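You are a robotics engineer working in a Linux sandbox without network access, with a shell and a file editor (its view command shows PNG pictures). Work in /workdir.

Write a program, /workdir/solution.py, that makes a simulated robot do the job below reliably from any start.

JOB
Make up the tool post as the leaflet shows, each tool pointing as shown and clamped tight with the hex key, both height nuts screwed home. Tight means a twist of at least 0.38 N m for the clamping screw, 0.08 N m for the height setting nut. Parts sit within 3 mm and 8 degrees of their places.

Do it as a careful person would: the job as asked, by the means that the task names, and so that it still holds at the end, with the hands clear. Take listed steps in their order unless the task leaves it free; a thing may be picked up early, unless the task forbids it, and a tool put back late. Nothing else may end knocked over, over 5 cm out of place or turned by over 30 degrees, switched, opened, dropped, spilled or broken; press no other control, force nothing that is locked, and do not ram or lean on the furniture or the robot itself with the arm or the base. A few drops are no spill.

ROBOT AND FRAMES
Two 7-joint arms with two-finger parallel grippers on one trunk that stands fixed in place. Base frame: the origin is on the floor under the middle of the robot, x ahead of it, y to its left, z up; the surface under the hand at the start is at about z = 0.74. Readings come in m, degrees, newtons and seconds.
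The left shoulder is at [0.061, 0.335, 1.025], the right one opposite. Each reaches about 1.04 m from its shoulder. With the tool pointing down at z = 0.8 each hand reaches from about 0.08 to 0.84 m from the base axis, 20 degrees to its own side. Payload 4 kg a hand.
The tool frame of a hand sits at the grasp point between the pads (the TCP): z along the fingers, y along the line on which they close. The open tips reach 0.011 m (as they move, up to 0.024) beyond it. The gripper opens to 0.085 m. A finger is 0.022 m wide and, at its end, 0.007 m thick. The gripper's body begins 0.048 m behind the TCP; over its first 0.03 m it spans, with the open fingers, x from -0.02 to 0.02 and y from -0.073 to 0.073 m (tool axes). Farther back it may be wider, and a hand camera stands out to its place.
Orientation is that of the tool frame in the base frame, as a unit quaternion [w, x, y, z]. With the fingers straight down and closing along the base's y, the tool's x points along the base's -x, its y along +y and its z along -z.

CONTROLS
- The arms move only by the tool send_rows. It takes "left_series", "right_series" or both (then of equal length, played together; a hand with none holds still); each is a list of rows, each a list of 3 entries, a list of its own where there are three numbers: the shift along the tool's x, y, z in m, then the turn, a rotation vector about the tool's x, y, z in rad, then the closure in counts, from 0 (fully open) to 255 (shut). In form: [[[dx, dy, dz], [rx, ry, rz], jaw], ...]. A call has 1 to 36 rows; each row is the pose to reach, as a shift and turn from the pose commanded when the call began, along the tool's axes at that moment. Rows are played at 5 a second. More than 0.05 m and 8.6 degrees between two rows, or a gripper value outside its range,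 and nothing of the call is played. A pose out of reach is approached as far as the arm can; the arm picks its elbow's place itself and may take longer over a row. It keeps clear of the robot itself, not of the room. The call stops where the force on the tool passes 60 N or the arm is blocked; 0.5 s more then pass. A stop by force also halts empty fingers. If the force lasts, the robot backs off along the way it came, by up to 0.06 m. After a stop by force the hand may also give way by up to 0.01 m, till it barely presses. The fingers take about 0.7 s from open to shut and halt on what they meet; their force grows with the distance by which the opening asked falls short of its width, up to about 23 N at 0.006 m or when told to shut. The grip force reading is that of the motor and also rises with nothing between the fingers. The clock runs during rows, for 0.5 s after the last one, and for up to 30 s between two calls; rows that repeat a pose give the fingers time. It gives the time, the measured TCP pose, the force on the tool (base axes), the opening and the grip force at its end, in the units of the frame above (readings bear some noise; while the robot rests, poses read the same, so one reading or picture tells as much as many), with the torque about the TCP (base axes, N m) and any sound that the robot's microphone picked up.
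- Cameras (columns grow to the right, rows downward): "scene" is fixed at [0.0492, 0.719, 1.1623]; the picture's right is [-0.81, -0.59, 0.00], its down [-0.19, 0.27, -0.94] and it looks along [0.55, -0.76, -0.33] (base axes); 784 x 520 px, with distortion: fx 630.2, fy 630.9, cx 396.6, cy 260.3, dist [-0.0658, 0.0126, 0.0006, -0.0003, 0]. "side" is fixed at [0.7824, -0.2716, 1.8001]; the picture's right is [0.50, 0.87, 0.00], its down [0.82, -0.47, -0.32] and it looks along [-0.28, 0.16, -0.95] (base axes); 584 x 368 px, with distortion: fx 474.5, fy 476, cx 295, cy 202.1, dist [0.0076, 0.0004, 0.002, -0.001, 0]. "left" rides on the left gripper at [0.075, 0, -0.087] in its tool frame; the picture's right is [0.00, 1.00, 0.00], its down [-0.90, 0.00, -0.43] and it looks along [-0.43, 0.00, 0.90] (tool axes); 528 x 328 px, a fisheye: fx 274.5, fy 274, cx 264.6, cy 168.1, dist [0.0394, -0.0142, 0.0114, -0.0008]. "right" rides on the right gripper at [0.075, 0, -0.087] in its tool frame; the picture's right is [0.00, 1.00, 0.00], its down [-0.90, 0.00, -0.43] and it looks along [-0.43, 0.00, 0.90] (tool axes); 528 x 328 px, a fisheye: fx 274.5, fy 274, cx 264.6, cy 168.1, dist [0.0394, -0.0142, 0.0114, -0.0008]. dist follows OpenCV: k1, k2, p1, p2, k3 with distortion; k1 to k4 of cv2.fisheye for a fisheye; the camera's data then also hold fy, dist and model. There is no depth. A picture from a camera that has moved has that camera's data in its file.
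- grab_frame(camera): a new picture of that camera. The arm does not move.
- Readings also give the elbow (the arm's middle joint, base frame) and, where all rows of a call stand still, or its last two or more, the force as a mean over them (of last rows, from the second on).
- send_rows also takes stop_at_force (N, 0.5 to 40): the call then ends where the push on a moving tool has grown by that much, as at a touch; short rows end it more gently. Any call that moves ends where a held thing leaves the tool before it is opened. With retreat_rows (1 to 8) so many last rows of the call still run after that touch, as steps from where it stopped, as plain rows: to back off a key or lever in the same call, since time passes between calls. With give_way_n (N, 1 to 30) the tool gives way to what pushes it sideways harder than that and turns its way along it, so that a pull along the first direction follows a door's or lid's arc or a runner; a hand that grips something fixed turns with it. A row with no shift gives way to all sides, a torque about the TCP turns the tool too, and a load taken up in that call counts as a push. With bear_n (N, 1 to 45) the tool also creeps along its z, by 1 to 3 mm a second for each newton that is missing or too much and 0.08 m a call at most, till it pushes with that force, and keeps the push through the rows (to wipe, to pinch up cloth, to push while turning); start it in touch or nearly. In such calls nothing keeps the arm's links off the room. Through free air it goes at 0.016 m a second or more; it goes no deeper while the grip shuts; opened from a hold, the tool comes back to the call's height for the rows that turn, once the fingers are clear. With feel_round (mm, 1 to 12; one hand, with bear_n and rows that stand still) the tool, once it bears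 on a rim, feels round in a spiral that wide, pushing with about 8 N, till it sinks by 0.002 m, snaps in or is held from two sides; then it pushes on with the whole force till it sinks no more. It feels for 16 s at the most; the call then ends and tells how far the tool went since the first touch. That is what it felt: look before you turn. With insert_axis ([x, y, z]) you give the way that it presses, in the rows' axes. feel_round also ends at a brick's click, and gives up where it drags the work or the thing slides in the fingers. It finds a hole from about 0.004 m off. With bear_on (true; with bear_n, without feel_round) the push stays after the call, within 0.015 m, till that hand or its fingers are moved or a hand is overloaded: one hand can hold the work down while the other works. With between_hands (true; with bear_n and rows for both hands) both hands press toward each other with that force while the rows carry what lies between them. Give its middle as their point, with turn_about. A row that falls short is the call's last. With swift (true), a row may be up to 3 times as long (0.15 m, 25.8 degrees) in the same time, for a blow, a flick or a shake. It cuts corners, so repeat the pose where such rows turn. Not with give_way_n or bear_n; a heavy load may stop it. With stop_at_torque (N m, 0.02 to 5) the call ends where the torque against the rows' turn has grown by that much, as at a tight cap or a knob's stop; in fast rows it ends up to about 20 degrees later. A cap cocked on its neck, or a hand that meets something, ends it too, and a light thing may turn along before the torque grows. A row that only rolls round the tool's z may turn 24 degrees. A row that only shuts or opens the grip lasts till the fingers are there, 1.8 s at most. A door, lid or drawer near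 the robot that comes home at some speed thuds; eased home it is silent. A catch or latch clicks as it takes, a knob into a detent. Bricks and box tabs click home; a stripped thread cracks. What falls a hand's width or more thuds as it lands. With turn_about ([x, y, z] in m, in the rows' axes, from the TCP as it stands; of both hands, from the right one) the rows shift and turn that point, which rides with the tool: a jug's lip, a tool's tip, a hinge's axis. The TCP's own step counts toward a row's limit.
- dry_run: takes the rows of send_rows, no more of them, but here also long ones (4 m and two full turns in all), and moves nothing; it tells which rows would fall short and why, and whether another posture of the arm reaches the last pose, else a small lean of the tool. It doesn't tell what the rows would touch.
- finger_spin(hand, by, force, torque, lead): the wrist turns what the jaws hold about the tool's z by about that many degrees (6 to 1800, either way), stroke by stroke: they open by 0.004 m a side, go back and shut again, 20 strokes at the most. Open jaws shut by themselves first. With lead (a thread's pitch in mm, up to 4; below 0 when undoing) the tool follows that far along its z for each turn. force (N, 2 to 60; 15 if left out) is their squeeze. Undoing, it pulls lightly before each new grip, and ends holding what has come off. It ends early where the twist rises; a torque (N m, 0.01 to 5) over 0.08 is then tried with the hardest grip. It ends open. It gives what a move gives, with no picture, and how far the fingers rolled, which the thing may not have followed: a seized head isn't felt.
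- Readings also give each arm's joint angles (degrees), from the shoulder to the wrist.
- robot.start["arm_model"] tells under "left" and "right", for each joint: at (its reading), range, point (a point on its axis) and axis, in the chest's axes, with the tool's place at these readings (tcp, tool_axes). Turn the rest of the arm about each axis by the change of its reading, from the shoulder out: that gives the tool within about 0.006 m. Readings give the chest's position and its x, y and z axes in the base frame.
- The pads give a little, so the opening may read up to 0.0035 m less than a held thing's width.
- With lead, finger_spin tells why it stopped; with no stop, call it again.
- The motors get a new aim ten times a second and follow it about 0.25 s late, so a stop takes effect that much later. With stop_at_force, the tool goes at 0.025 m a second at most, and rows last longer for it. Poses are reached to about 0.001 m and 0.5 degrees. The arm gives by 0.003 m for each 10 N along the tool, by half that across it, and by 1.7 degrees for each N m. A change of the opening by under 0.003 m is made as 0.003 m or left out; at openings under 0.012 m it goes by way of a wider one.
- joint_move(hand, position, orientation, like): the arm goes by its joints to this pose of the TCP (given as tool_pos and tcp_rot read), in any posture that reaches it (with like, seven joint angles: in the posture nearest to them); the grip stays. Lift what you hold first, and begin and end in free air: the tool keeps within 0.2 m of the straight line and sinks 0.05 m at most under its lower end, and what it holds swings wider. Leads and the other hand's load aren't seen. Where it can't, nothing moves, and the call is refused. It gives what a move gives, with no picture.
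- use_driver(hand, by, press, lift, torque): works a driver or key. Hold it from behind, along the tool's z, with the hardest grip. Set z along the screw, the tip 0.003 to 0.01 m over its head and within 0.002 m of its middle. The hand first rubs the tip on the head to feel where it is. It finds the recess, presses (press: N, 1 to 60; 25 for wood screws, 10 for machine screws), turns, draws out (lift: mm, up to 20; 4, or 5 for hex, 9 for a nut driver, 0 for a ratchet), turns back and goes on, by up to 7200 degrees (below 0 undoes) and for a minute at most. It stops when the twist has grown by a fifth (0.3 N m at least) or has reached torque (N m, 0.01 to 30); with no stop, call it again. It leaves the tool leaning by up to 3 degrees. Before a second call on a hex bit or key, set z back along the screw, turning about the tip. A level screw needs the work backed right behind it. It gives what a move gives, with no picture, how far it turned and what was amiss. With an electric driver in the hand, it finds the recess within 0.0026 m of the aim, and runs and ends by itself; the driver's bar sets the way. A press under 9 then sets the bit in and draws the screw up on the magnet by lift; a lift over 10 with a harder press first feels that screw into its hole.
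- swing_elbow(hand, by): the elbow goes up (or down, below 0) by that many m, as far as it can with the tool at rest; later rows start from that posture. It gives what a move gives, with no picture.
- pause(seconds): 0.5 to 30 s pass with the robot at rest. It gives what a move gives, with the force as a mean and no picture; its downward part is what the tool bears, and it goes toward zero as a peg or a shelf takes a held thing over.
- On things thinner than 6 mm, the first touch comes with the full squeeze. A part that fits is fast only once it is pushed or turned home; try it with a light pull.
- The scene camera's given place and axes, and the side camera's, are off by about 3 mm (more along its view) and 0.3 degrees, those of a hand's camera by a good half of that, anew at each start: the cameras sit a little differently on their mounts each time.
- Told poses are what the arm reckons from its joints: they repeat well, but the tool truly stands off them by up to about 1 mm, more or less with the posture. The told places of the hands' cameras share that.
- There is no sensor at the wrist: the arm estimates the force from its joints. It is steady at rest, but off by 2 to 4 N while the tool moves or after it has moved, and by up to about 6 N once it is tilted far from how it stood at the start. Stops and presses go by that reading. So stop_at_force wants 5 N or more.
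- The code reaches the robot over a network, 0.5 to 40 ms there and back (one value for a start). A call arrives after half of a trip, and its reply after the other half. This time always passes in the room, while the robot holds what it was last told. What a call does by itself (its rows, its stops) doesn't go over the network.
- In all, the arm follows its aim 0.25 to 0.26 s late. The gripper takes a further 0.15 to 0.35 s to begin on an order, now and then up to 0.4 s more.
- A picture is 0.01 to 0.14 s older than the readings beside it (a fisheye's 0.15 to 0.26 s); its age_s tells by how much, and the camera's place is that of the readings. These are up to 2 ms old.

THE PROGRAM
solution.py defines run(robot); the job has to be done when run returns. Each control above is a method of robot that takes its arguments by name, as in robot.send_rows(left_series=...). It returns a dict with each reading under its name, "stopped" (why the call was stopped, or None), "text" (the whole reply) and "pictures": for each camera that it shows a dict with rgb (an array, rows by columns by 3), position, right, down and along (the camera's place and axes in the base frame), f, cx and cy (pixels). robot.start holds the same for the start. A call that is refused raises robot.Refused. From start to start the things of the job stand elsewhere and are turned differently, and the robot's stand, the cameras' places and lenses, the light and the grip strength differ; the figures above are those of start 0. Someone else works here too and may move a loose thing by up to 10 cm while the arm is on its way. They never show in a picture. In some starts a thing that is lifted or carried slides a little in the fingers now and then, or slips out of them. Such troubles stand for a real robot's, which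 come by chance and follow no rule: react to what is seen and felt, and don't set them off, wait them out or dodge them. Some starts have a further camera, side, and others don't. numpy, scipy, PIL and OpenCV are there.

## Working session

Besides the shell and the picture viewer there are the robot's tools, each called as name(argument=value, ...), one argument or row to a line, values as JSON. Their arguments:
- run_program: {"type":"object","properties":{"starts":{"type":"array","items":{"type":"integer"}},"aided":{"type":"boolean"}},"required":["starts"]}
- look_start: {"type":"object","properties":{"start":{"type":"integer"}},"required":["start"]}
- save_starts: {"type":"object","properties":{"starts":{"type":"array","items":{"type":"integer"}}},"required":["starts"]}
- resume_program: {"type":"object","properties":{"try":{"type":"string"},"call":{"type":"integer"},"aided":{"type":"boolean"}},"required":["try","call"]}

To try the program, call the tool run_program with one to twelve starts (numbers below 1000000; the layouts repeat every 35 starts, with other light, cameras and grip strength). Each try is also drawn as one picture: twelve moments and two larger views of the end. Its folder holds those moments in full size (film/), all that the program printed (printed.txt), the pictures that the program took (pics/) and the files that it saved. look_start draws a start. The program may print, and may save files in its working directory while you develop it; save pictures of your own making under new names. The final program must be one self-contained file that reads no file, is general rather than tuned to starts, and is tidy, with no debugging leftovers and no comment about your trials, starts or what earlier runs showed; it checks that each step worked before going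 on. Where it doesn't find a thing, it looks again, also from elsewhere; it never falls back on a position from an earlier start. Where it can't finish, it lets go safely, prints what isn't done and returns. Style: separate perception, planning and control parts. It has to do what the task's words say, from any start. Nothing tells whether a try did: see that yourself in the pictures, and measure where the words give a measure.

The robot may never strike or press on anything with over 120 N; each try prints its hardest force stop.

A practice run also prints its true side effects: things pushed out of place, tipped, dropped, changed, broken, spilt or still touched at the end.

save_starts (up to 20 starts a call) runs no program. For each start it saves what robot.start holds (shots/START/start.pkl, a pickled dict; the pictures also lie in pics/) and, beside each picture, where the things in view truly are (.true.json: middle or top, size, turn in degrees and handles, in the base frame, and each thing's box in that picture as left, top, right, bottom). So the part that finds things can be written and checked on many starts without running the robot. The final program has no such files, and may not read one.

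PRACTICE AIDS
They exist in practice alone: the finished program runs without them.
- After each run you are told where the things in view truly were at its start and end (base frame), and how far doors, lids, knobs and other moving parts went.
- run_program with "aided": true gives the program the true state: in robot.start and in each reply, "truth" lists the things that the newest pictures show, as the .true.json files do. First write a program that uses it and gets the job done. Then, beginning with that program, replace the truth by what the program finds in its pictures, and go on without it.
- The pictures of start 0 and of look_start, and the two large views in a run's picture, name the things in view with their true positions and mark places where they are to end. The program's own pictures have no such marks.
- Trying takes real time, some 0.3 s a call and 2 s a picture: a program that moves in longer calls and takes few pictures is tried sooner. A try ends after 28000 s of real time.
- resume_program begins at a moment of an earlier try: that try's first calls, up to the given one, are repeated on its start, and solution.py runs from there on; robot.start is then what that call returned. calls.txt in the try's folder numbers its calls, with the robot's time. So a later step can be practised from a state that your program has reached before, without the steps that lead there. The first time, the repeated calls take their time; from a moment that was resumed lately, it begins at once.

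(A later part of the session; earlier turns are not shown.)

run_program(
  starts=[8,9,13,17,18,19,20],
  aided=true,
)

```text
start 8: the program ran to its end; ended at 2788 s after 1114 calls; force stops 0; side effects: none; picture: runs/047_start8/film.png
truly, at the start (base frame, m): locking plunger middle [0.705, -0.237, 0.757], turned 6.0 degrees; cam spindle middle [0.49, -0.123, 0.762], turned -35.0 degrees; spare tool holder middle [0.715, -0.17, 0.777], turned -90.0 degrees; spare turning tool middle [0.57, -0.074, 0.746], turned -120.0 degrees; locking plunger middle [0.77, 0.472, 0.748], turned -151.0 degrees; cam spindle middle [0.63, 0.225, 0.773], turned -90.0 degrees; spare tool holder middle [0.554, 0.16, 0.768], turned -74.0 degrees; spare turning tool middle [0.779, 0.372, 0.746], turned -164.0 degrees; clamping screw middle [0.63, -0.22, 0.765], turned -90.0 degrees; clamping screw middle [0.631, -0.326, 0.745], turned -165.0 degrees; height setting nut middle [0.71, -0.296, 0.764], turned 139.0 degrees; clamping screw middle [0.674, 0.263, 0.754], turned -106.0 degrees; clamping screw middle [0.658, 0.324, 0.754], turned 170.0 degrees; height setting nut middle [0.549, 0.318, 0.764], turned -18.0 degrees; large hex key middle [0.507, 0.042, 0.759], turned -105.0 degrees; first holder board middle [0.655, -0.215, 0.759], turned -90.0 degrees
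truly, at the end (base frame, m): locking plunger middle [0.704, -0.005, 0.793], turned -89.0 degrees; cam spindle middle [0.703, 0.015, 0.81], turned -89.0 degrees; spare tool holder middle [0.704, -0.024, 0.798], turned -88.0 degrees; spare turning tool middle [0.697, -0.032, 0.786], turned -89.0 degrees; locking plunger middle [0.703, 0.077, 0.793], turned 90.0 degrees; cam spindle middle [0.703, 0.057, 0.81], turned -149.0 degrees; spare tool holder middle [0.703, 0.096, 0.798], turned 92.0 degrees; spare turning tool middle [0.71, 0.103, 0.786], turned 91.0 degrees; clamping screw middle [0.73, -0.032, 0.806], turned 71.0 degrees; clamping screw middle [0.679, -0.034, 0.806], turned -74.0 degrees; height setting nut middle [0.704, -0.021, 0.832], turned -112.0 degrees; clamping screw middle [0.729, 0.105, 0.806], turned 105.0 degrees; clamping screw middle [0.677, 0.104, 0.806], turned 105.0 degrees; height setting nut middle [0.703, 0.092, 0.832], turned 83.0 degrees; yellow duster middle [0.618, -0.695, 0.759], its own corners [[0.722, -0.774, 0.756], [0.655, -0.677, 0.743], [0.615, -0.538, 0.741], [0.535, -0.783, 0.741]], 35% lying open
104 fit the left plunger: a plunger is not where it should be
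1102 The tool post is made up.
1114 VERDICT fine wall 2178

start 9: the program ran to its end; ended at 560 s after 338 calls; force stops 0; side effects: none; picture: runs/047_start9/film.png
truly, at the start (base frame, m): locking plunger middle [0.677, -0.306, 0.757], turned 55.0 degrees; cam spindle middle [0.479, -0.262, 0.762], turned -8.0 degrees; spare tool holder middle [0.787, -0.492, 0.768], turned 52.0 degrees; spare turning tool middle [0.615, -0.25, 0.752], turned -167.0 degrees; locking plunger middle [0.574, 0.011, 0.75], turned -60.0 degrees; cam spindle middle [0.645, 0.109, 0.771], turned 15.0 degrees; spare tool holder middle [0.6, 0.273, 0.768], turned 26.0 degrees; spare turning tool middle [0.77, 0.222, 0.754], turned -33.0 degrees; clamping screw middle [0.683, -0.41, 0.754], turned -11.0 degrees; clamping screw middle [0.63, -0.42, 0.765], turned -90.0 degrees; height setting nut middle [0.75, -0.257, 0.755], turned -41.0 degrees; clamping screw middle [0.671, 0.071, 0.754], turned -120.0 degrees; clamping screw middle [0.612, 0.18, 0.754], turned -65.0 degrees; height setting nut middle [0.739, 0.106, 0.764], turned 135.0 degrees; second holder board middle [0.656, 0.12, 0.759], turned -87.0 degrees; large hex key middle [0.513, -0.16, 0.759], turned -110.0 degrees
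truly, at the end (base frame, m): locking plunger middle [0.677, -0.306, 0.757], turned 55.0 degrees; cam spindle middle [0.479, -0.262, 0.762], turned -8.0 degrees; spare tool holder middle [0.787, -0.492, 0.768], turned 52.0 degrees; spare turning tool middle [0.614, -0.525, 0.746], turned 90.0 degrees; locking plunger middle [0.572, -0.012, 0.75], turned 144.0 degrees; cam spindle middle [0.645, 0.109, 0.771], turned 15.0 degrees; spare tool holder middle [0.6, 0.273, 0.768], turned 26.0 degrees; spare turning tool middle [0.77, 0.222, 0.754], turned -33.0 degrees; clamping screw middle [0.683, -0.41, 0.754], turned -11.0 degrees; clamping screw middle [0.63, -0.42, 0.765], turned -90.0 degrees; height setting nut middle [0.75, -0.257, 0.755], turned -41.0 degrees; clamping screw middle [0.671, 0.071, 0.754], turned -120.0 degrees; clamping screw middle [0.612, 0.18, 0.754], turned -65.0 degrees; height setting nut middle [0.739, 0.106, 0.764], turned 135.0 degrees; first holder board middle [0.655, -0.365, 0.759], turned -90.0 degrees
135 fit the left plunger: a plunger is not where it should be
169 fit the left plunger: a plunger is not where it should be
207 fit the left plunger: a plunger is not where it should be
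245 fit the left plunger: a plunger is not where it should be
283 fit the left plunger: a plunger is not where it should be
321 fit the left plunger: a plunger is not where it should be
326 Not done: fit the left plunger, fit the right plunger, fit the left spindle, fit the right spindle, fit the left holder, fit the right holder, fit the
338 VERDICT ['left spindle [-25.6 208.  -39. ] turn 15 tilt 0', 'right spindle [-192.3 -120.7  -48. ] turn 21 tilt 0', 'left holder [-70.3 333.1 -29.8] turn 64 ti wall 585

start 13: the program ran to its end; ended at 1295 s after 902 calls; force stops 0; side effects: none; picture: runs/047_start13/film.png
truly, at the start (base frame, m): locking plunger middle [0.56, 0.12, 0.748], turned 106.0 degrees; cam spindle middle [0.471, -0.207, 0.762], turned 35.0 degrees; spare tool holder middle [0.508, -0.348, 0.757], turned -86.0 degrees; spare turning tool middle [0.659, -0.276, 0.755], turned 87.0 degrees; locking plunger middle [0.652, 0.3, 0.757], turned 82.0 degrees; cam spindle middle [0.628, 0.226, 0.771], turned 81.0 degrees; spare tool holder middle [0.444, 0.253, 0.768], turned 85.0 degrees; spare turning tool middle [0.567, 0.42, 0.746], turned -1.0 degrees; clamping screw middle [0.598, -0.163, 0.754], turned 42.0 degrees; clamping screw middle [0.61, -0.228, 0.754], turned -170.0 degrees; height setting nut middle [0.426, -0.2, 0.755], turned -164.0 degrees; clamping screw middle [0.58, 0.28, 0.765], turned -90.0 degrees; clamping screw middle [0.609, 0.338, 0.754], turned -98.0 degrees; height setting nut middle [0.455, 0.176, 0.752], turned 109.0 degrees; large hex key middle [0.486, 0.015, 0.759], turned -79.0 degrees; second holder board middle [0.605, 0.275, 0.759], turned -90.0 degrees
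truly, at the end (base frame, m): locking plunger middle [0.655, -0.011, 0.793], turned 90.0 degrees; cam spindle middle [0.655, 0.009, 0.81], turned -90.0 degrees; spare tool holder middle [0.655, -0.03, 0.798], turned -90.0 degrees; spare turning tool middle [0.659, -0.276, 0.755], turned 87.0 degrees; locking plunger middle [0.655, 0.071, 0.793], turned 90.0 degrees; cam spindle middle [0.655, 0.051, 0.81], turned -150.0 degrees; spare tool holder middle [0.655, 0.09, 0.798], turned 90.0 degrees; spare turning tool middle [0.567, 0.42, 0.746], turned -1.0 degrees; clamping screw middle [0.598, -0.163, 0.754], turned 42.0 degrees; clamping screw middle [0.61, -0.228, 0.754], turned -170.0 degrees; height setting nut middle [0.426, -0.2, 0.755], turned -164.0 degrees; clamping screw middle [0.58, 0.28, 0.765], turned -90.0 degrees; clamping screw middle [0.608, 0.338, 0.754], turned -154.0 degrees; height setting nut middle [0.455, 0.176, 0.752], turned 109.0 degrees; yellow duster middle [0.568, -0.695, 0.759], its own corners [[0.671, -0.775, 0.756], [0.604, -0.677, 0.743], [0.565, -0.539, 0.741], [0.485, -0.784, 0.741]], 35% lying open; second holder board middle [0.605, 0.275, 0.759], turned -90.0 degrees
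89 fit the left plunger: a plunger is not where it should be
323 fit the right holder: the holder did not go in
338 fit the right holder: a holder is not where it should be
516 fit the right holder: no holder is to be seen
621 fit the right holder: no holder is to be seen
781 fit the right holder: no holder is to be seen
886 fit the right holder: no holder is to be seen
890 Not done: fit the right holder, fit the left tool, fit the right tool, fit the near left screw, fit the far left screw, fit the far right screw, fit t
902 VERDICT ['left tool [ -7.9 -67.3  -4.5] turn 179 tilt 0', 'right tool [ 8.1 67.3 -4.4] turn 0 tilt 0', 'near left screw [-48.6 181.6 -41. ] turn 0 tilt 0', 'f wall 1154

start 17: the program ran to its end; ended at 3070 s after 1155 calls; force stops 0; side effects: none; picture: runs/047_start17/film.png
truly, at the start (base frame, m): locking plunger middle [0.629, 0.143, 0.748], turned 146.0 degrees; cam spindle middle [0.665, -0.053, 0.762], turned -2.0 degrees; spare tool holder middle [0.61, -0.161, 0.777], turned 32.0 degrees; spare turning tool middle [0.774, -0.298, 0.755], turned -144.0 degrees; locking plunger middle [0.533, 0.344, 0.748], turned 133.0 degrees; cam spindle middle [0.68, 0.225, 0.773], turned -90.0 degrees; spare tool holder middle [0.78, 0.223, 0.777], turned 128.0 degrees; spare turning tool middle [0.534, 0.16, 0.746], turned 44.0 degrees; clamping screw middle [0.681, -0.212, 0.765], turned -93.0 degrees; clamping screw middle [0.691, -0.313, 0.745], turned 132.0 degrees; height setting nut middle [0.531, -0.142, 0.755], turned -160.0 degrees; clamping screw middle [0.68, 0.28, 0.765], turned -90.0 degrees; clamping screw middle [0.716, 0.293, 0.754], turned -72.0 degrees; height setting nut middle [0.811, 0.451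, 0.755], turned 157.0 degrees; large hex key middle [0.586, 0.019, 0.759], turned -90.0 degrees; hex key rest middle [0.586, 0.019, 0.748], turned -90.0 degrees
truly, at the end (base frame, m): locking plunger middle [0.754, 0.076, 0.793], turned 90.0 degrees; cam spindle middle [0.755, 0.014, 0.81], turned 91.0 degrees; spare tool holder middle [0.755, -0.025, 0.798], turned -89.0 degrees; spare turning tool middle [0.748, -0.032, 0.786], turned -89.0 degrees; locking plunger middle [0.755, -0.006, 0.793], turned -89.0 degrees; cam spindle middle [0.754, 0.056, 0.81], turned -89.0 degrees; spare tool holder middle [0.754, 0.095, 0.798], turned 91.0 degrees; spare turning tool middle [0.762, 0.102, 0.786], turned 91.0 degrees; clamping screw middle [0.781, -0.033, 0.806], turned -44.0 degrees; clamping screw middle [0.729, -0.034, 0.806], turned -95.0 degrees; height setting nut middle [0.755, -0.021, 0.832], turned -49.0 degrees; clamping screw middle [0.728, 0.103, 0.806], turned 16.0 degrees; clamping screw middle [0.78, 0.104, 0.806], turned 112.0 degrees; height setting nut middle [0.754, 0.091, 0.832], turned -148.0 degrees; yellow duster middle [0.668, -0.695, 0.759], its own corners [[0.771, -0.775, 0.756], [0.704, -0.677, 0.743], [0.665, -0.539, 0.741], [0.585, -0.784, 0.741]], 35% lying open
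1143 The tool post is made up.
1155 VERDICT fine wall 2448

start 18: the program ran to its end; ended at 2241 s after 926 calls; force stops 0; side effects: none; picture: runs/047_start18/film.png
truly, at the start (base frame, m): locking plunger middle [0.699, -0.287, 0.757], turned 72.0 degrees; cam spindle middle [0.497, -0.063, 0.762], turned -99.0 degrees; spare tool holder middle [0.597, -0.372, 0.768], turned 43.0 degrees; spare turning tool middle [0.79, -0.281, 0.754], turned 139.0 degrees; locking plunger middle [0.747, 0.16, 0.748], turned -118.0 degrees; cam spindle middle [0.653, 0.242, 0.771], turned 164.0 degrees; spare tool holder middle [0.717, 0.385, 0.774], turned -30.0 degrees; spare turning tool middle [0.556, 0.161, 0.746], turned 89.0 degrees; clamping screw middle [0.673, -0.197, 0.754], turned 134.0 degrees; clamping screw middle [0.62, -0.269, 0.754], turned -11.0 degrees; height setting nut middle [0.729, -0.158, 0.764], turned -41.0 degrees; clamping screw middle [0.63, 0.28, 0.765], turned -90.0 degrees; clamping screw middle [0.667, 0.29, 0.754], turned 78.0 degrees; height setting nut middle [0.567, 0.398, 0.752], turned -87.0 degrees; large hex key middle [0.527, 0.064, 0.759], turned -95.0 degrees; hex key rest middle [0.527, 0.064, 0.748], turned -95.0 degrees
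truly, at the end (base frame, m): locking plunger middle [0.668, -0.011, 0.793], turned 91.0 degrees; cam spindle middle [0.667, 0.009, 0.81], turned -149.0 degrees; spare tool holder middle [0.668, -0.03, 0.798], turned -88.0 degrees; spare turning tool middle [0.662, -0.038, 0.786], turned -87.0 degrees; locking plunger middle [0.667, 0.071, 0.793], turned 91.0 degrees; cam spindle middle [0.667, 0.052, 0.81], turned -28.0 degrees; spare tool holder middle [0.666, 0.091, 0.798], turned 92.0 degrees; spare turning tool middle [0.674, 0.098, 0.786], turned 92.0 degrees; clamping screw middle [0.695, -0.038, 0.806], turned -84.0 degrees; clamping screw middle [0.643, -0.04, 0.806], turned -91.0 degrees; height setting nut middle [0.729, -0.158, 0.764], turned -41.0 degrees; clamping screw middle [0.64, 0.098, 0.806], turned 170.0 degrees; clamping screw middle [0.692, 0.1, 0.806], turned 110.0 degrees; height setting nut middle [0.567, 0.398, 0.752], turned -87.0 degrees; yellow duster middle [0.618, -0.695, 0.759], its own corners [[0.722, -0.774, 0.756], [0.655, -0.677, 0.743], [0.615, -0.538, 0.741], [0.535, -0.783, 0.741]], 35% lying open
779 tighten the far right screw: a key is not where it should be
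805 tighten the far right screw: a key is not where it should be
832 tighten the far right screw: a key is not where it should be
859 tighten the far right screw: a key is not where it should be
893 tighten the far right screw: the fingers did not get hold of the key
909 tighten the far right screw: the fingers did not get hold of the key
914 Not done: tighten the far right screw, tighten the near right screw, put the key back, fit the left nut, fit the right nut, check the left spindle, ch
926 VERDICT ['left nut [  58.7 -245.1  -67.9] turn 0 tilt 0', 'right nut [  58.7 -133.1  -67.9] turn 0 tilt 0'] wall 1797

start 19: the program ran to its end; ended at 1575 s after 745 calls; force stops 0; side effects: post base was pushed out of place; picture: runs/047_start19/film.png
truly, at the start (base frame, m): locking plunger middle [0.539, -0.022, 0.748], turned -7.0 degrees; cam spindle middle [0.65, -0.055, 0.762], turned 68.0 degrees; spare tool holder middle [0.809, -0.058, 0.775], turned 52.0 degrees; spare turning tool middle [0.571, -0.201, 0.753], turned 94.0 degrees; locking plunger middle [0.751, 0.199, 0.748], turned -105.0 degrees; cam spindle middle [0.734, 0.304, 0.771], turned -41.0 degrees; spare tool holder middle [0.566, 0.184, 0.768], turned -84.0 degrees; spare turning tool middle [0.577, 0.304, 0.746], turned 2.0 degrees; clamping screw middle [0.684, -0.16, 0.765], turned -92.0 degrees; clamping screw middle [0.694, -0.244, 0.751], turned -55.0 degrees; height setting nut middle [0.548, -0.125, 0.755], turned 0.0 degrees; clamping screw middle [0.68, 0.33, 0.765], turned -90.0 degrees; clamping screw middle [0.716, 0.388, 0.754], turned -15.0 degrees; height setting nut middle [0.777, 0.245, 0.764], turned 93.0 degrees; large hex key middle [0.58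, 0.08, 0.759], turned -90.0 degrees; hex key rest middle [0.58, 0.08, 0.748], turned -90.0 degrees
truly, at the end (base frame, m): locking plunger middle [0.656, 0.039, 0.793], turned -90.0 degrees; cam spindle middle [0.656, 0.058, 0.81], turned -29.0 degrees; spare tool holder middle [0.656, 0.02, 0.798], turned -90.0 degrees; spare turning tool middle [0.65, 0.012, 0.786], turned -89.0 degrees; locking plunger middle [0.656, 0.121, 0.793], turned 91.0 degrees; cam spindle middle [0.655, 0.1, 0.81], turned -90.0 degrees; spare tool holder middle [0.656, 0.14, 0.798], turned 89.0 degrees; spare turning tool middle [0.664, 0.147, 0.786], turned 88.0 degrees; clamping screw middle [0.684, -0.16, 0.765], turned -92.0 degrees; clamping screw middle [0.694, -0.244, 0.751], turned -55.0 degrees; height setting nut middle [0.548, -0.125, 0.755], turned 0.0 degrees; clamping screw middle [0.63, 0.149, 0.806], turned -23.0 degrees; clamping screw middle [0.757, 0.386, 0.754], turned -72.0 degrees; height setting nut middle [0.813, 0.243, 0.764], turned 91.0 degrees; second holder board middle [0.744, 0.325, 0.759], turned -92.0 degrees; yellow duster middle [0.668, -0.645, 0.759], its own corners [[0.772, -0.724, 0.756], [0.705, -0.627, 0.743], [0.665, -0.488, 0.741], [0.585, -0.733, 0.741]], 35% lying open
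260 fit the left holder: a holder is not where it should be
326 fit the right holder: a holder is not where it should be
399 fit the right holder: the holder did not go in
454 fit the left tool: a tool is not where it should be
592 fit the near left screw: a screw is not where it should be
682 fit the far left screw: the fingers did not get hold of the screw
690 fit the far left screw: the hand did not get to its place
694 fit the far left screw: the hand did not get to its place
697 fit the far left screw: the hand did not get to its place
724 fit the far left screw: the hand did not get to its place
727 fit the far left screw: the hand did not get to its place
730 take the left hand away: the hand did not get to its place
733 take the left hand away: the hand did not get to its place
734 Not done: fit the far left screw, fit the far right screw, fit the near right screw, tighten the near left screw, tighten the far left screw, tighten 
741 take the left hand away: the hand did not get to its place
744 take the left hand away: the hand did not get to its place
745 VERDICT ['left spindle unseen', 'right spindle unseen', 'left holder unseen', 'right holder unseen', 'left tool unseen', 'right tool unseen', 'near left screw wall 1345

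start 20: the program ran to its end; ended at 1187 s after 698 calls; force stops 0; side effects: none; picture: runs/047_start20/film.png
truly, at the start (base frame, m): locking plunger middle [0.452, -0.248, 0.748], turned 70.0 degrees; cam spindle middle [0.643, -0.274, 0.771], turned -33.0 degrees; spare tool holder middle [0.727, -0.459, 0.775], turned -174.0 degrees; spare turning tool middle [0.645, -0.445, 0.755], turned -157.0 degrees; locking plunger middle [0.755, -0.008, 0.748], turned 63.0 degrees; cam spindle middle [0.628, 0.085, 0.771], turned -154.0 degrees; spare tool holder middle [0.715, 0.282, 0.768], turned -69.0 degrees; spare turning tool middle [0.483, 0.221, 0.746], turned 53.0 degrees; clamping screw middle [0.604, -0.356, 0.765], turned -94.0 degrees; clamping screw middle [0.585, -0.432, 0.754], turned -146.0 degrees; height setting nut middle [0.513, -0.522, 0.755], turned -110.0 degrees; clamping screw middle [0.592, 0.105, 0.754], turned -64.0 degrees; clamping screw middle [0.585, 0.21, 0.745], turned -113.0 degrees; height setting nut middle [0.666, 0.172, 0.764], turned 65.0 degrees; large hex key middle [0.492, -0.129, 0.759], turned -121.0 degrees; hex key rest middle [0.492, -0.129, 0.748], turned -121.0 degrees
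truly, at the end (base frame, m): locking plunger middle [0.655, -0.161, 0.793], turned -90.0 degrees; cam spindle middle [0.655, -0.141, 0.81], turned -150.0 degrees; spare tool holder middle [0.655, -0.179, 0.798], turned -90.0 degrees; spare turning tool middle [0.65, -0.187, 0.786], turned -89.0 degrees; locking plunger middle [0.655, -0.079, 0.793], turned 90.0 degrees; cam spindle middle [0.655, -0.099, 0.81], turned -149.0 degrees; spare tool holder middle [0.655, -0.059, 0.798], turned 90.0 degrees; spare turning tool middle [0.664, -0.052, 0.786], turned 91.0 degrees; clamping screw middle [0.604, -0.356, 0.765], turned -94.0 degrees; clamping screw middle [0.585, -0.432, 0.754], turned -148.0 degrees; height setting nut middle [0.513, -0.522, 0.755], turned -110.0 degrees; clamping screw middle [0.629, -0.051, 0.806], turned 95.0 degrees; clamping screw middle [0.586, 0.21, 0.745], turned -112.0 degrees; height setting nut middle [0.666, 0.172, 0.764], turned 65.0 degrees; first holder board middle [0.629, -0.353, 0.759], turned -94.0 degrees
309 fit the left tool: a tool is not where it should be
539 fit the far left screw: a screw is not where it should be
566 fit the far left screw: a screw is not where it should be
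593 fit the far left screw: a screw is not where it should be
620 fit the far left screw: a screw is not where it should be
647 fit the far left screw: a screw is not where it should be
681 fit the far left screw: a screw is not where it should be
686 Not done: fit the far left screw, fit the far right screw, fit the near right screw, tighten the near left screw, tighten the far left screw, tighten 
698 VERDICT ['right tool [2.9 0.2 0.4] turn 0 tilt 0', 'far left screw [-51.9   0.4  -0.1] turn 0 tilt 0', 'far right screw [-51.9 137.4  -0.1] turn 0 tilt 0', 'n wall 1080
```

```bash
cd /workdir && wc -l src/*.py && cat pr.sh && W=200 ./pr.sh 047_start9 100 330 | head -150
```

```text
   100 src/00_head.py
   143 src/10_solids.py
   105 src/12_shapes.py
   242 src/20_view.py
    23 src/25_coarse.py
   175 src/27_relief.py
   338 src/30_parts.py
    94 src/35_world.py
    72 src/40_reach.py
    96 src/42_terrain.py
    69 src/44_grasps.py
   190 src/46_plan.py
   152 src/60_arm.py
   191 src/70_crew.py
   166 src/72_handling.py
   329 src/80_fitting.py
   164 src/84_key.py
    97 src/86_shove.py
    69 src/90_job.py
    80 src/base0.py
    50 src/cam.py
  2945 total
#!/bin/bash
# usage: pr.sh run [from to]  -> condensed printout
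awk -v a=${2:-0} -v b=${3:-99999} '{n=($1=="#"||$1=="==")?$2:$1; if(n ~ /^[0-9]+$/) c=n} c>=a && c<=b' runs/$1/log.txt | uniq | sed -e 's/  */ /g' -e 's/np.float64//g' -e 's/array//g' | cut -c1-${W:-200}
 104 shoved [19.4 0.1 1.7] [-45.78 -2.21 7.71] -50.0 
 119 DRIFT block [-34. -0.7 0.4 -90. ]
== 119 fit the left plunger 0 t 190.3 wall 298 cpu 72
 119 plan plunger inf 
 128 inspect plunger [-0.36 -0.6 -0.55] 0.74 TRUE [0.52 0.21 0.12] yaw -60.0 86 tilt 90 90.0 
 128 plan plunger inf 
 134 pushed [ 46.36 -12.42 0. ] [ 43.58 -11.81 -0.09] 
fit the left plunger: a plunger is not where it should be
== 136 fit the left plunger 1 t 225.6 wall 326 cpu 79
 155 found [('plunger', ([612.42, 3.3 , 750.04]), (0.76))] {'screw': 1} 
 155 plan plunger inf 
 162 inspect plunger [ 0.04 0.42 -0.17] 0.68 TRUE [ 0.54 -0.71 0.14] yaw -157.0 168 tilt 90 90.0 
 162 plan plunger inf 
 168 pushed [-50.23 -13.46 0. ] [-47.36 -13.08 -0.14] 
fit the left plunger: a plunger is not where it should be
== 170 fit the left plunger 2 t 277.9 wall 370 cpu 90
 189 found [('plunger', ([568.97, -10.59, 750.32]), (0.78))] {'screw': 1} 
 189 plan plunger inf 
 198 inspect plunger [ 1.09 -0.07 -0.43] 0.78 TRUE [-0.06 -0.34 0.11] yaw 5.0 87 tilt 90 90.0 
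 198 plan plunger inf 
 206 pushed [-52. 0. 0.] [-48.89 0.11 -0.14] 
fit the left plunger: a plunger is not where it should be
== 208 fit the left plunger 3 t 343.0 wall 419 cpu 103
 229 found [('plunger', ([523.69, -8.82, 749.58]), (0.76))] {'screw': 1} 
 229 plan plunger inf 
 236 inspect plunger [0.23 0.01 0.31] 0.75 TRUE [ 0.08 -0.19 0.11] yaw 14.0 31 tilt 90 90.0 
 236 plan plunger inf 
 244 pushed [52. 0. 0.] [49.61 -0.44 -0.24] 
fit the left plunger: a plunger is not where it should be
== 246 fit the left plunger 4 t 406.3 wall 470 cpu 116
 267 found [('plunger', ([572.01, -10.2 , 750.16]), (0.77))] {'screw': 1} 
 267 plan plunger inf 
 274 inspect plunger [-0.17 -0.43 -0.26] 0.76 TRUE [ 0.16 -0.38 0.11] yaw 172.0 58 tilt 90 90.0 
 274 plan plunger inf 
 282 pushed [-52. 0. 0.] [-49.15 -0.23 1.16] 
fit the left plunger: a plunger is not where it should be
== 284 fit the left plunger 5 t 469.8 wall 518 cpu 127
 305 found [('plunger', ([524.18, -10.81, 750.06]), (0.78))] {'screw': 1} 
 305 plan plunger inf 
 312 inspect plunger [ 0.03 0.14 -0.17] 0.76 TRUE [-0.21 -0.33 0.11] yaw -10.0 13 tilt 90 90.0 
 312 plan plunger inf 
 320 pushed [52. 0. 0.] [49.64 0.13 -0.54] 
fit the left plunger: a plunger is not where it should be
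== 322 take the left hand away 0 t 534.3 wall 569 cpu 140
== 326 take the right hand away 0 t 540.9 wall 573 cpu 140
Not done: fit the left plunger, fit the right plunger, fit the left spindle, fit the right spindle, fit the left holder, fit the right holder, fit the left tool, fit the right tool, fit the near left 
```

```bash
cd /workdir && cat src/70_crew.py
```

```text
class Scout:
    """Both arms and what they know: moving about freely, and looking for things."""

    def __init__(self, robot):
        readings = dict(robot.start)
        self.robot, self.arms = robot, [Arm(robot, side, readings) for side in ('left', 'right')]
        self.world, self.searches = World(BENCH), 0

    def other(self, arm):
        return self.arms[arm is self.arms[0]]

    def arm_near(self, point):
        return self.arms[bool(point[1] < 0)]

    def terrain(self, but=()):
        return Terrain(self.world.obstacles([*but, *(arm.held for arm in self.arms)]), BENCH)

    def park(self, arm):
        """Take a hand aside, and turn its arm over if the shoulder is bent the awkward way."""
        stand = pose([0.42, arm.sign * 0.52, 1.05], rot(Z, arm.sign * 130) @ DOWN)
        if np.abs(arm.T - stand).max() > 0.02:
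            arm.travel(stand, self.terrain())
        joints = arm.reading('joint angles')
        if joints[1] < -3 or abs(joints[0]) > 120:
            arm.call('joint_move', hand=arm.side, position=arm.reading('tool_pos'), orientation=arm.reading('tcp_rot'),
                     like=[-20, 20, 0, 90, 0, 70, joints[6]])

    def go(self, arm, goal, width=None):
        """Bring one hand to a pose, with the other out of its way."""
        self.park(self.other(arm))
        arm.travel(goal, self.terrain(), width)

    def view_from(self, arm, choices):
        """A picture from the easiest of some poses, given with their costs; None if none is within reach."""
        width = None if arm.held else 0.08
        terrain, load = self.terrain(), load_of(arm, width)
        costs = arm.reach.strain([T for T, _ in choices]) + [cost for _, cost in choices]
        for k in np.argsort(costs)[:np.isfinite(costs).sum()]:
            T = choices[k][0]
            if terrain.gap(apply(T, load), 12) > 0.015 and plan_route(arm, T, terrain, width):
                self.go(arm, T, width)
                return arm.look()
        return None

    def close_views(self, arm, target, count, distance=0.17, facing=None):
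        """Pictures of one spot from places well apart; with `facing`, from that side of it."""
        poses = [(camera_pose(target, azimuth, dip, distance + more), abs(dip - 68) / 60 + 25 * more)
                 for azimuth in range(0, 360, 20) for dip in (45, 55, 65, 75, 90, 105, 120) for more in (0, 0.025, 0.06)]
        if facing is not None:
            poses = [(T, cost + 6 * max(0.0, 0.6 + (T @ CAMERA)[:3, 2] @ facing)) for T, cost in poses]
        views = []
        for _ in range(count):
            turns = abs(arm.reach.posture([T for T, _ in poses])[2] - arm.roll) / 400
            repeats = [sum(3 * max(0, 1 - np.linalg.norm((T @ CAMERA)[:3, 3] - view.eye) / 0.09) for view in views)
                       for T, _ in poses]
            view = self.view_from(arm, [(T, cost + turn + repeat) for (T, cost), turn, repeat in zip(poses, turns, repeats)])
            views += [view] if view else []
        return views

    def overhead_views(self, arm, spots, height):
        views = [self.view_from(arm, [(camera_pose([x, y, BENCH], azimuth, dip, height), abs(dip - 90) / 30 + (azimuth != 180))
                                      for azimuth in (180, 90, 270, 0) for dip in (60, 75, 90, 100, 110, 120)])
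                 for x, y in spots]
        return [view for view in views if view]

    def sweep(self, arm, middle, height=0.28):
        """Pictures from above of the arm's half of the bench."""
        ys = [middle[1] + arm.sign * (0.065 + 0.13 * k) for k in range(4)]
        return self.overhead_views(arm, [(middle[0] - 0.15 + 0.03 * (-1) ** k, y) for k, y in enumerate(ys[::-1])]
                                   + [(middle[0] + 0.05 - 0.03 * (-1) ** k, y) for k, y in enumerate(ys)], height)

    def survey(self):
        """Find the block, the cameras' true seats, the fixtures and the loose parts."""
        world = self.world = World(BENCH)
        for arm in self.arms:
            self.park(arm)
        pictures = [View(picture) for picture in self.robot.start['pictures'].values()]
        middle = spot_block(pictures, BENCH)
        if middle is None:
            middle = spot_block([view for arm in self.arms for view in self.overhead_views(
                arm, [(x, arm.sign * 0.1) for x in (0.5, 0.62)], 0.42)], BENCH)
        if middle is None:
            raise Trouble('the block is not to be seen')
        middle += 0.012 * X
        world.block, world.leaflet = Body(BLOCK, pose(middle)), Body(LEAFLET, pose(middle + 0.1 * X))
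        views, rounds = [], []
        for arm in self.arms:
            arm.mount = np.eye(4)
            views += self.sweep(arm, middle)
            rounds.append([self.view_from(arm, [
                (camera_pose(middle + 0.06 * Z, azimuth + aside, dip, 0.2), abs(aside) / 100 + abs(dip - 70) / 100)
                for dip in (65, 75, 85, 95, 105) for aside in (0, -20, 20)]) for azimuth in (70, 140, 220, 290)])
        if not world.find_block(views, middle):
            raise Trouble('the block is not to be seen')
        for arm, round_ in zip(self.arms, rounds):
            own = [view for view in views if view.arm is arm]
            arm.mount = calibrate(world.block, [view for view in round_ if view] + best_views(own, world.block, 2))
            for view in own:
                view.T = view.told @ arm.mount
        world.home = world.block.T
        world.find_fixtures(views)
        world.parts = world.find_parts(world.lacking(), views, *world.bounds())
        for key in (part for part in world.parts if part.kind is KEYS):
            world.note_key_home(key)
        note('survey', {k.name: n for k, n in world.lacking().items() if n}, len(world.fixtures), world.block.T[:3, 3] / MM)

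    def loose(self):
        return [part for part in self.world.parts if not part.seat and all(arm.held is not part for arm in self.arms)]

    def look_over(self, views, low, high):
        """Between two corners, forget the loose parts that the views do not show, and look for all that are lacking."""
        world = self.world
        for body in world.fixtures:
            if between(body.middle, low, high):
                refit(body, best_views(views, body, 5), (1.5, 1.5, 0.01), (0.01, 0.01, 1), world.bodies([body]), (7, 4, 2.5, 1.5))
        for part in self.loose():
            others = world.bodies([part])
            if between(part.middle, low, high) and agreement(part, best_views(views, part, 4, others), others)[0] < 0.8 * part.kind.seen:
                note('gone', part.kind.name, part.middle / MM)
                world.parts.remove(part)
        found = world.find_parts(world.lacking(), views, low, high)
        world.parts += found
        note('found', [(p.kind.name, p.middle / MM, round(p.match, 2)) for p in found], {k.name: n for k, n in world.lacking().items() if n})

    def search_near(self, point, radius):
        arm = self.arm_near(point)
        spots = [(point + radius / 2 * level(a))[:2] for a in (45, 135, 225, 315)]
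        views = self.overhead_views(arm, spots, 0.16 + radius / 2)
        views += self.close_views(arm, np.r_[point[:2], BENCH], 2, 0.16 + radius / 2)
        self.look_over(views, point - radius, point + radius)

    def search_all(self):
        """Look over the whole bench again, each time from other places."""
        self.searches += 1
        middle = self.world.home[:3, 3] + 0.04 * level(137 * self.searches)
        self.look_over([view for arm in self.arms for view in self.sweep(arm, middle, 0.23)], *self.world.bounds())

    def look_for(self, part, everywhere):
        """Look for a missing part about its last place. A fitted one that is nowhere else is to be checked again."""
        world = self.world
        known = [p for p in world.parts if p is not part]
        world.parts = list(known)

        def finds():
            return [p for p in self.loose() if p.kind is part.kind and p not in known]

        try:
            self.search_near(part.middle, 0.13)
            if everywhere and not finds():
                self.search_all()
            for found in finds():
                if np.linalg.norm(found.middle - part.middle) < 0.008:
                    found.failures = part.failures
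                if part.seat:
                    self.inspect(self.arm_near(found.middle), found)
        finally:
            if part.seat and not any(found.views for found in finds()):
                world.parts = [p for p in world.parts if p not in finds()] + [part]

    def inspect(self, arm, part):
        """Fit a part to close views; a tool whose insert does not show in them is looked at from both sides too."""
        views, others = self.close_views(arm, part.middle, 2), self.world.bodies([part])
        before = part.middle    # dev
        locate(part, views, others, BENCH)
        if part.kind is TOOLS and part.match > TOOLS.seen and insert_shows(part, views, others) < 0.7:
            across = unit(np.cross(part.T[:3, 0], Z))
            views += [view for sign in BOTH for view in self.close_views(arm, part.middle, 1, facing=sign * across)]
            settle_tool(part, views, others)
            refine(part, views, others, BENCH)
        note('inspect', part.kind.name, (part.middle - before) / MM, part.match, view=views[0], bodies=[part])
        if part.match < part.kind.seen:
            raise Missing(part)
        part.views = views

    def sight(self, view):
        """Take the block's place afresh from a picture by the hand that is to work on it."""
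        before = self.world.block.T    # dev
        found = self.world.track_block(view)
        note('block', (self.world.block.T - before)[:3, 3] / MM, self.world.block.match, view=view, bodies=[self.world.block, *self.world.parts])
        if not found:
            self.find_block_again(self.world.block.T[:3, 3])
            raise Trouble('the block was not where it had been')

    def find_block_again(self, point):
        arm = self.arm_near(point)
        views = self.overhead_views(arm, [(point + [x, y, 0])[:2] for x in (-0.09, 0) for y in (-0.06, 0.06)], 0.3)
        point = spot_block(views, BENCH)
        if point is None or not self.world.find_block(views, point):
            raise Trouble('the block is not to be seen')
```

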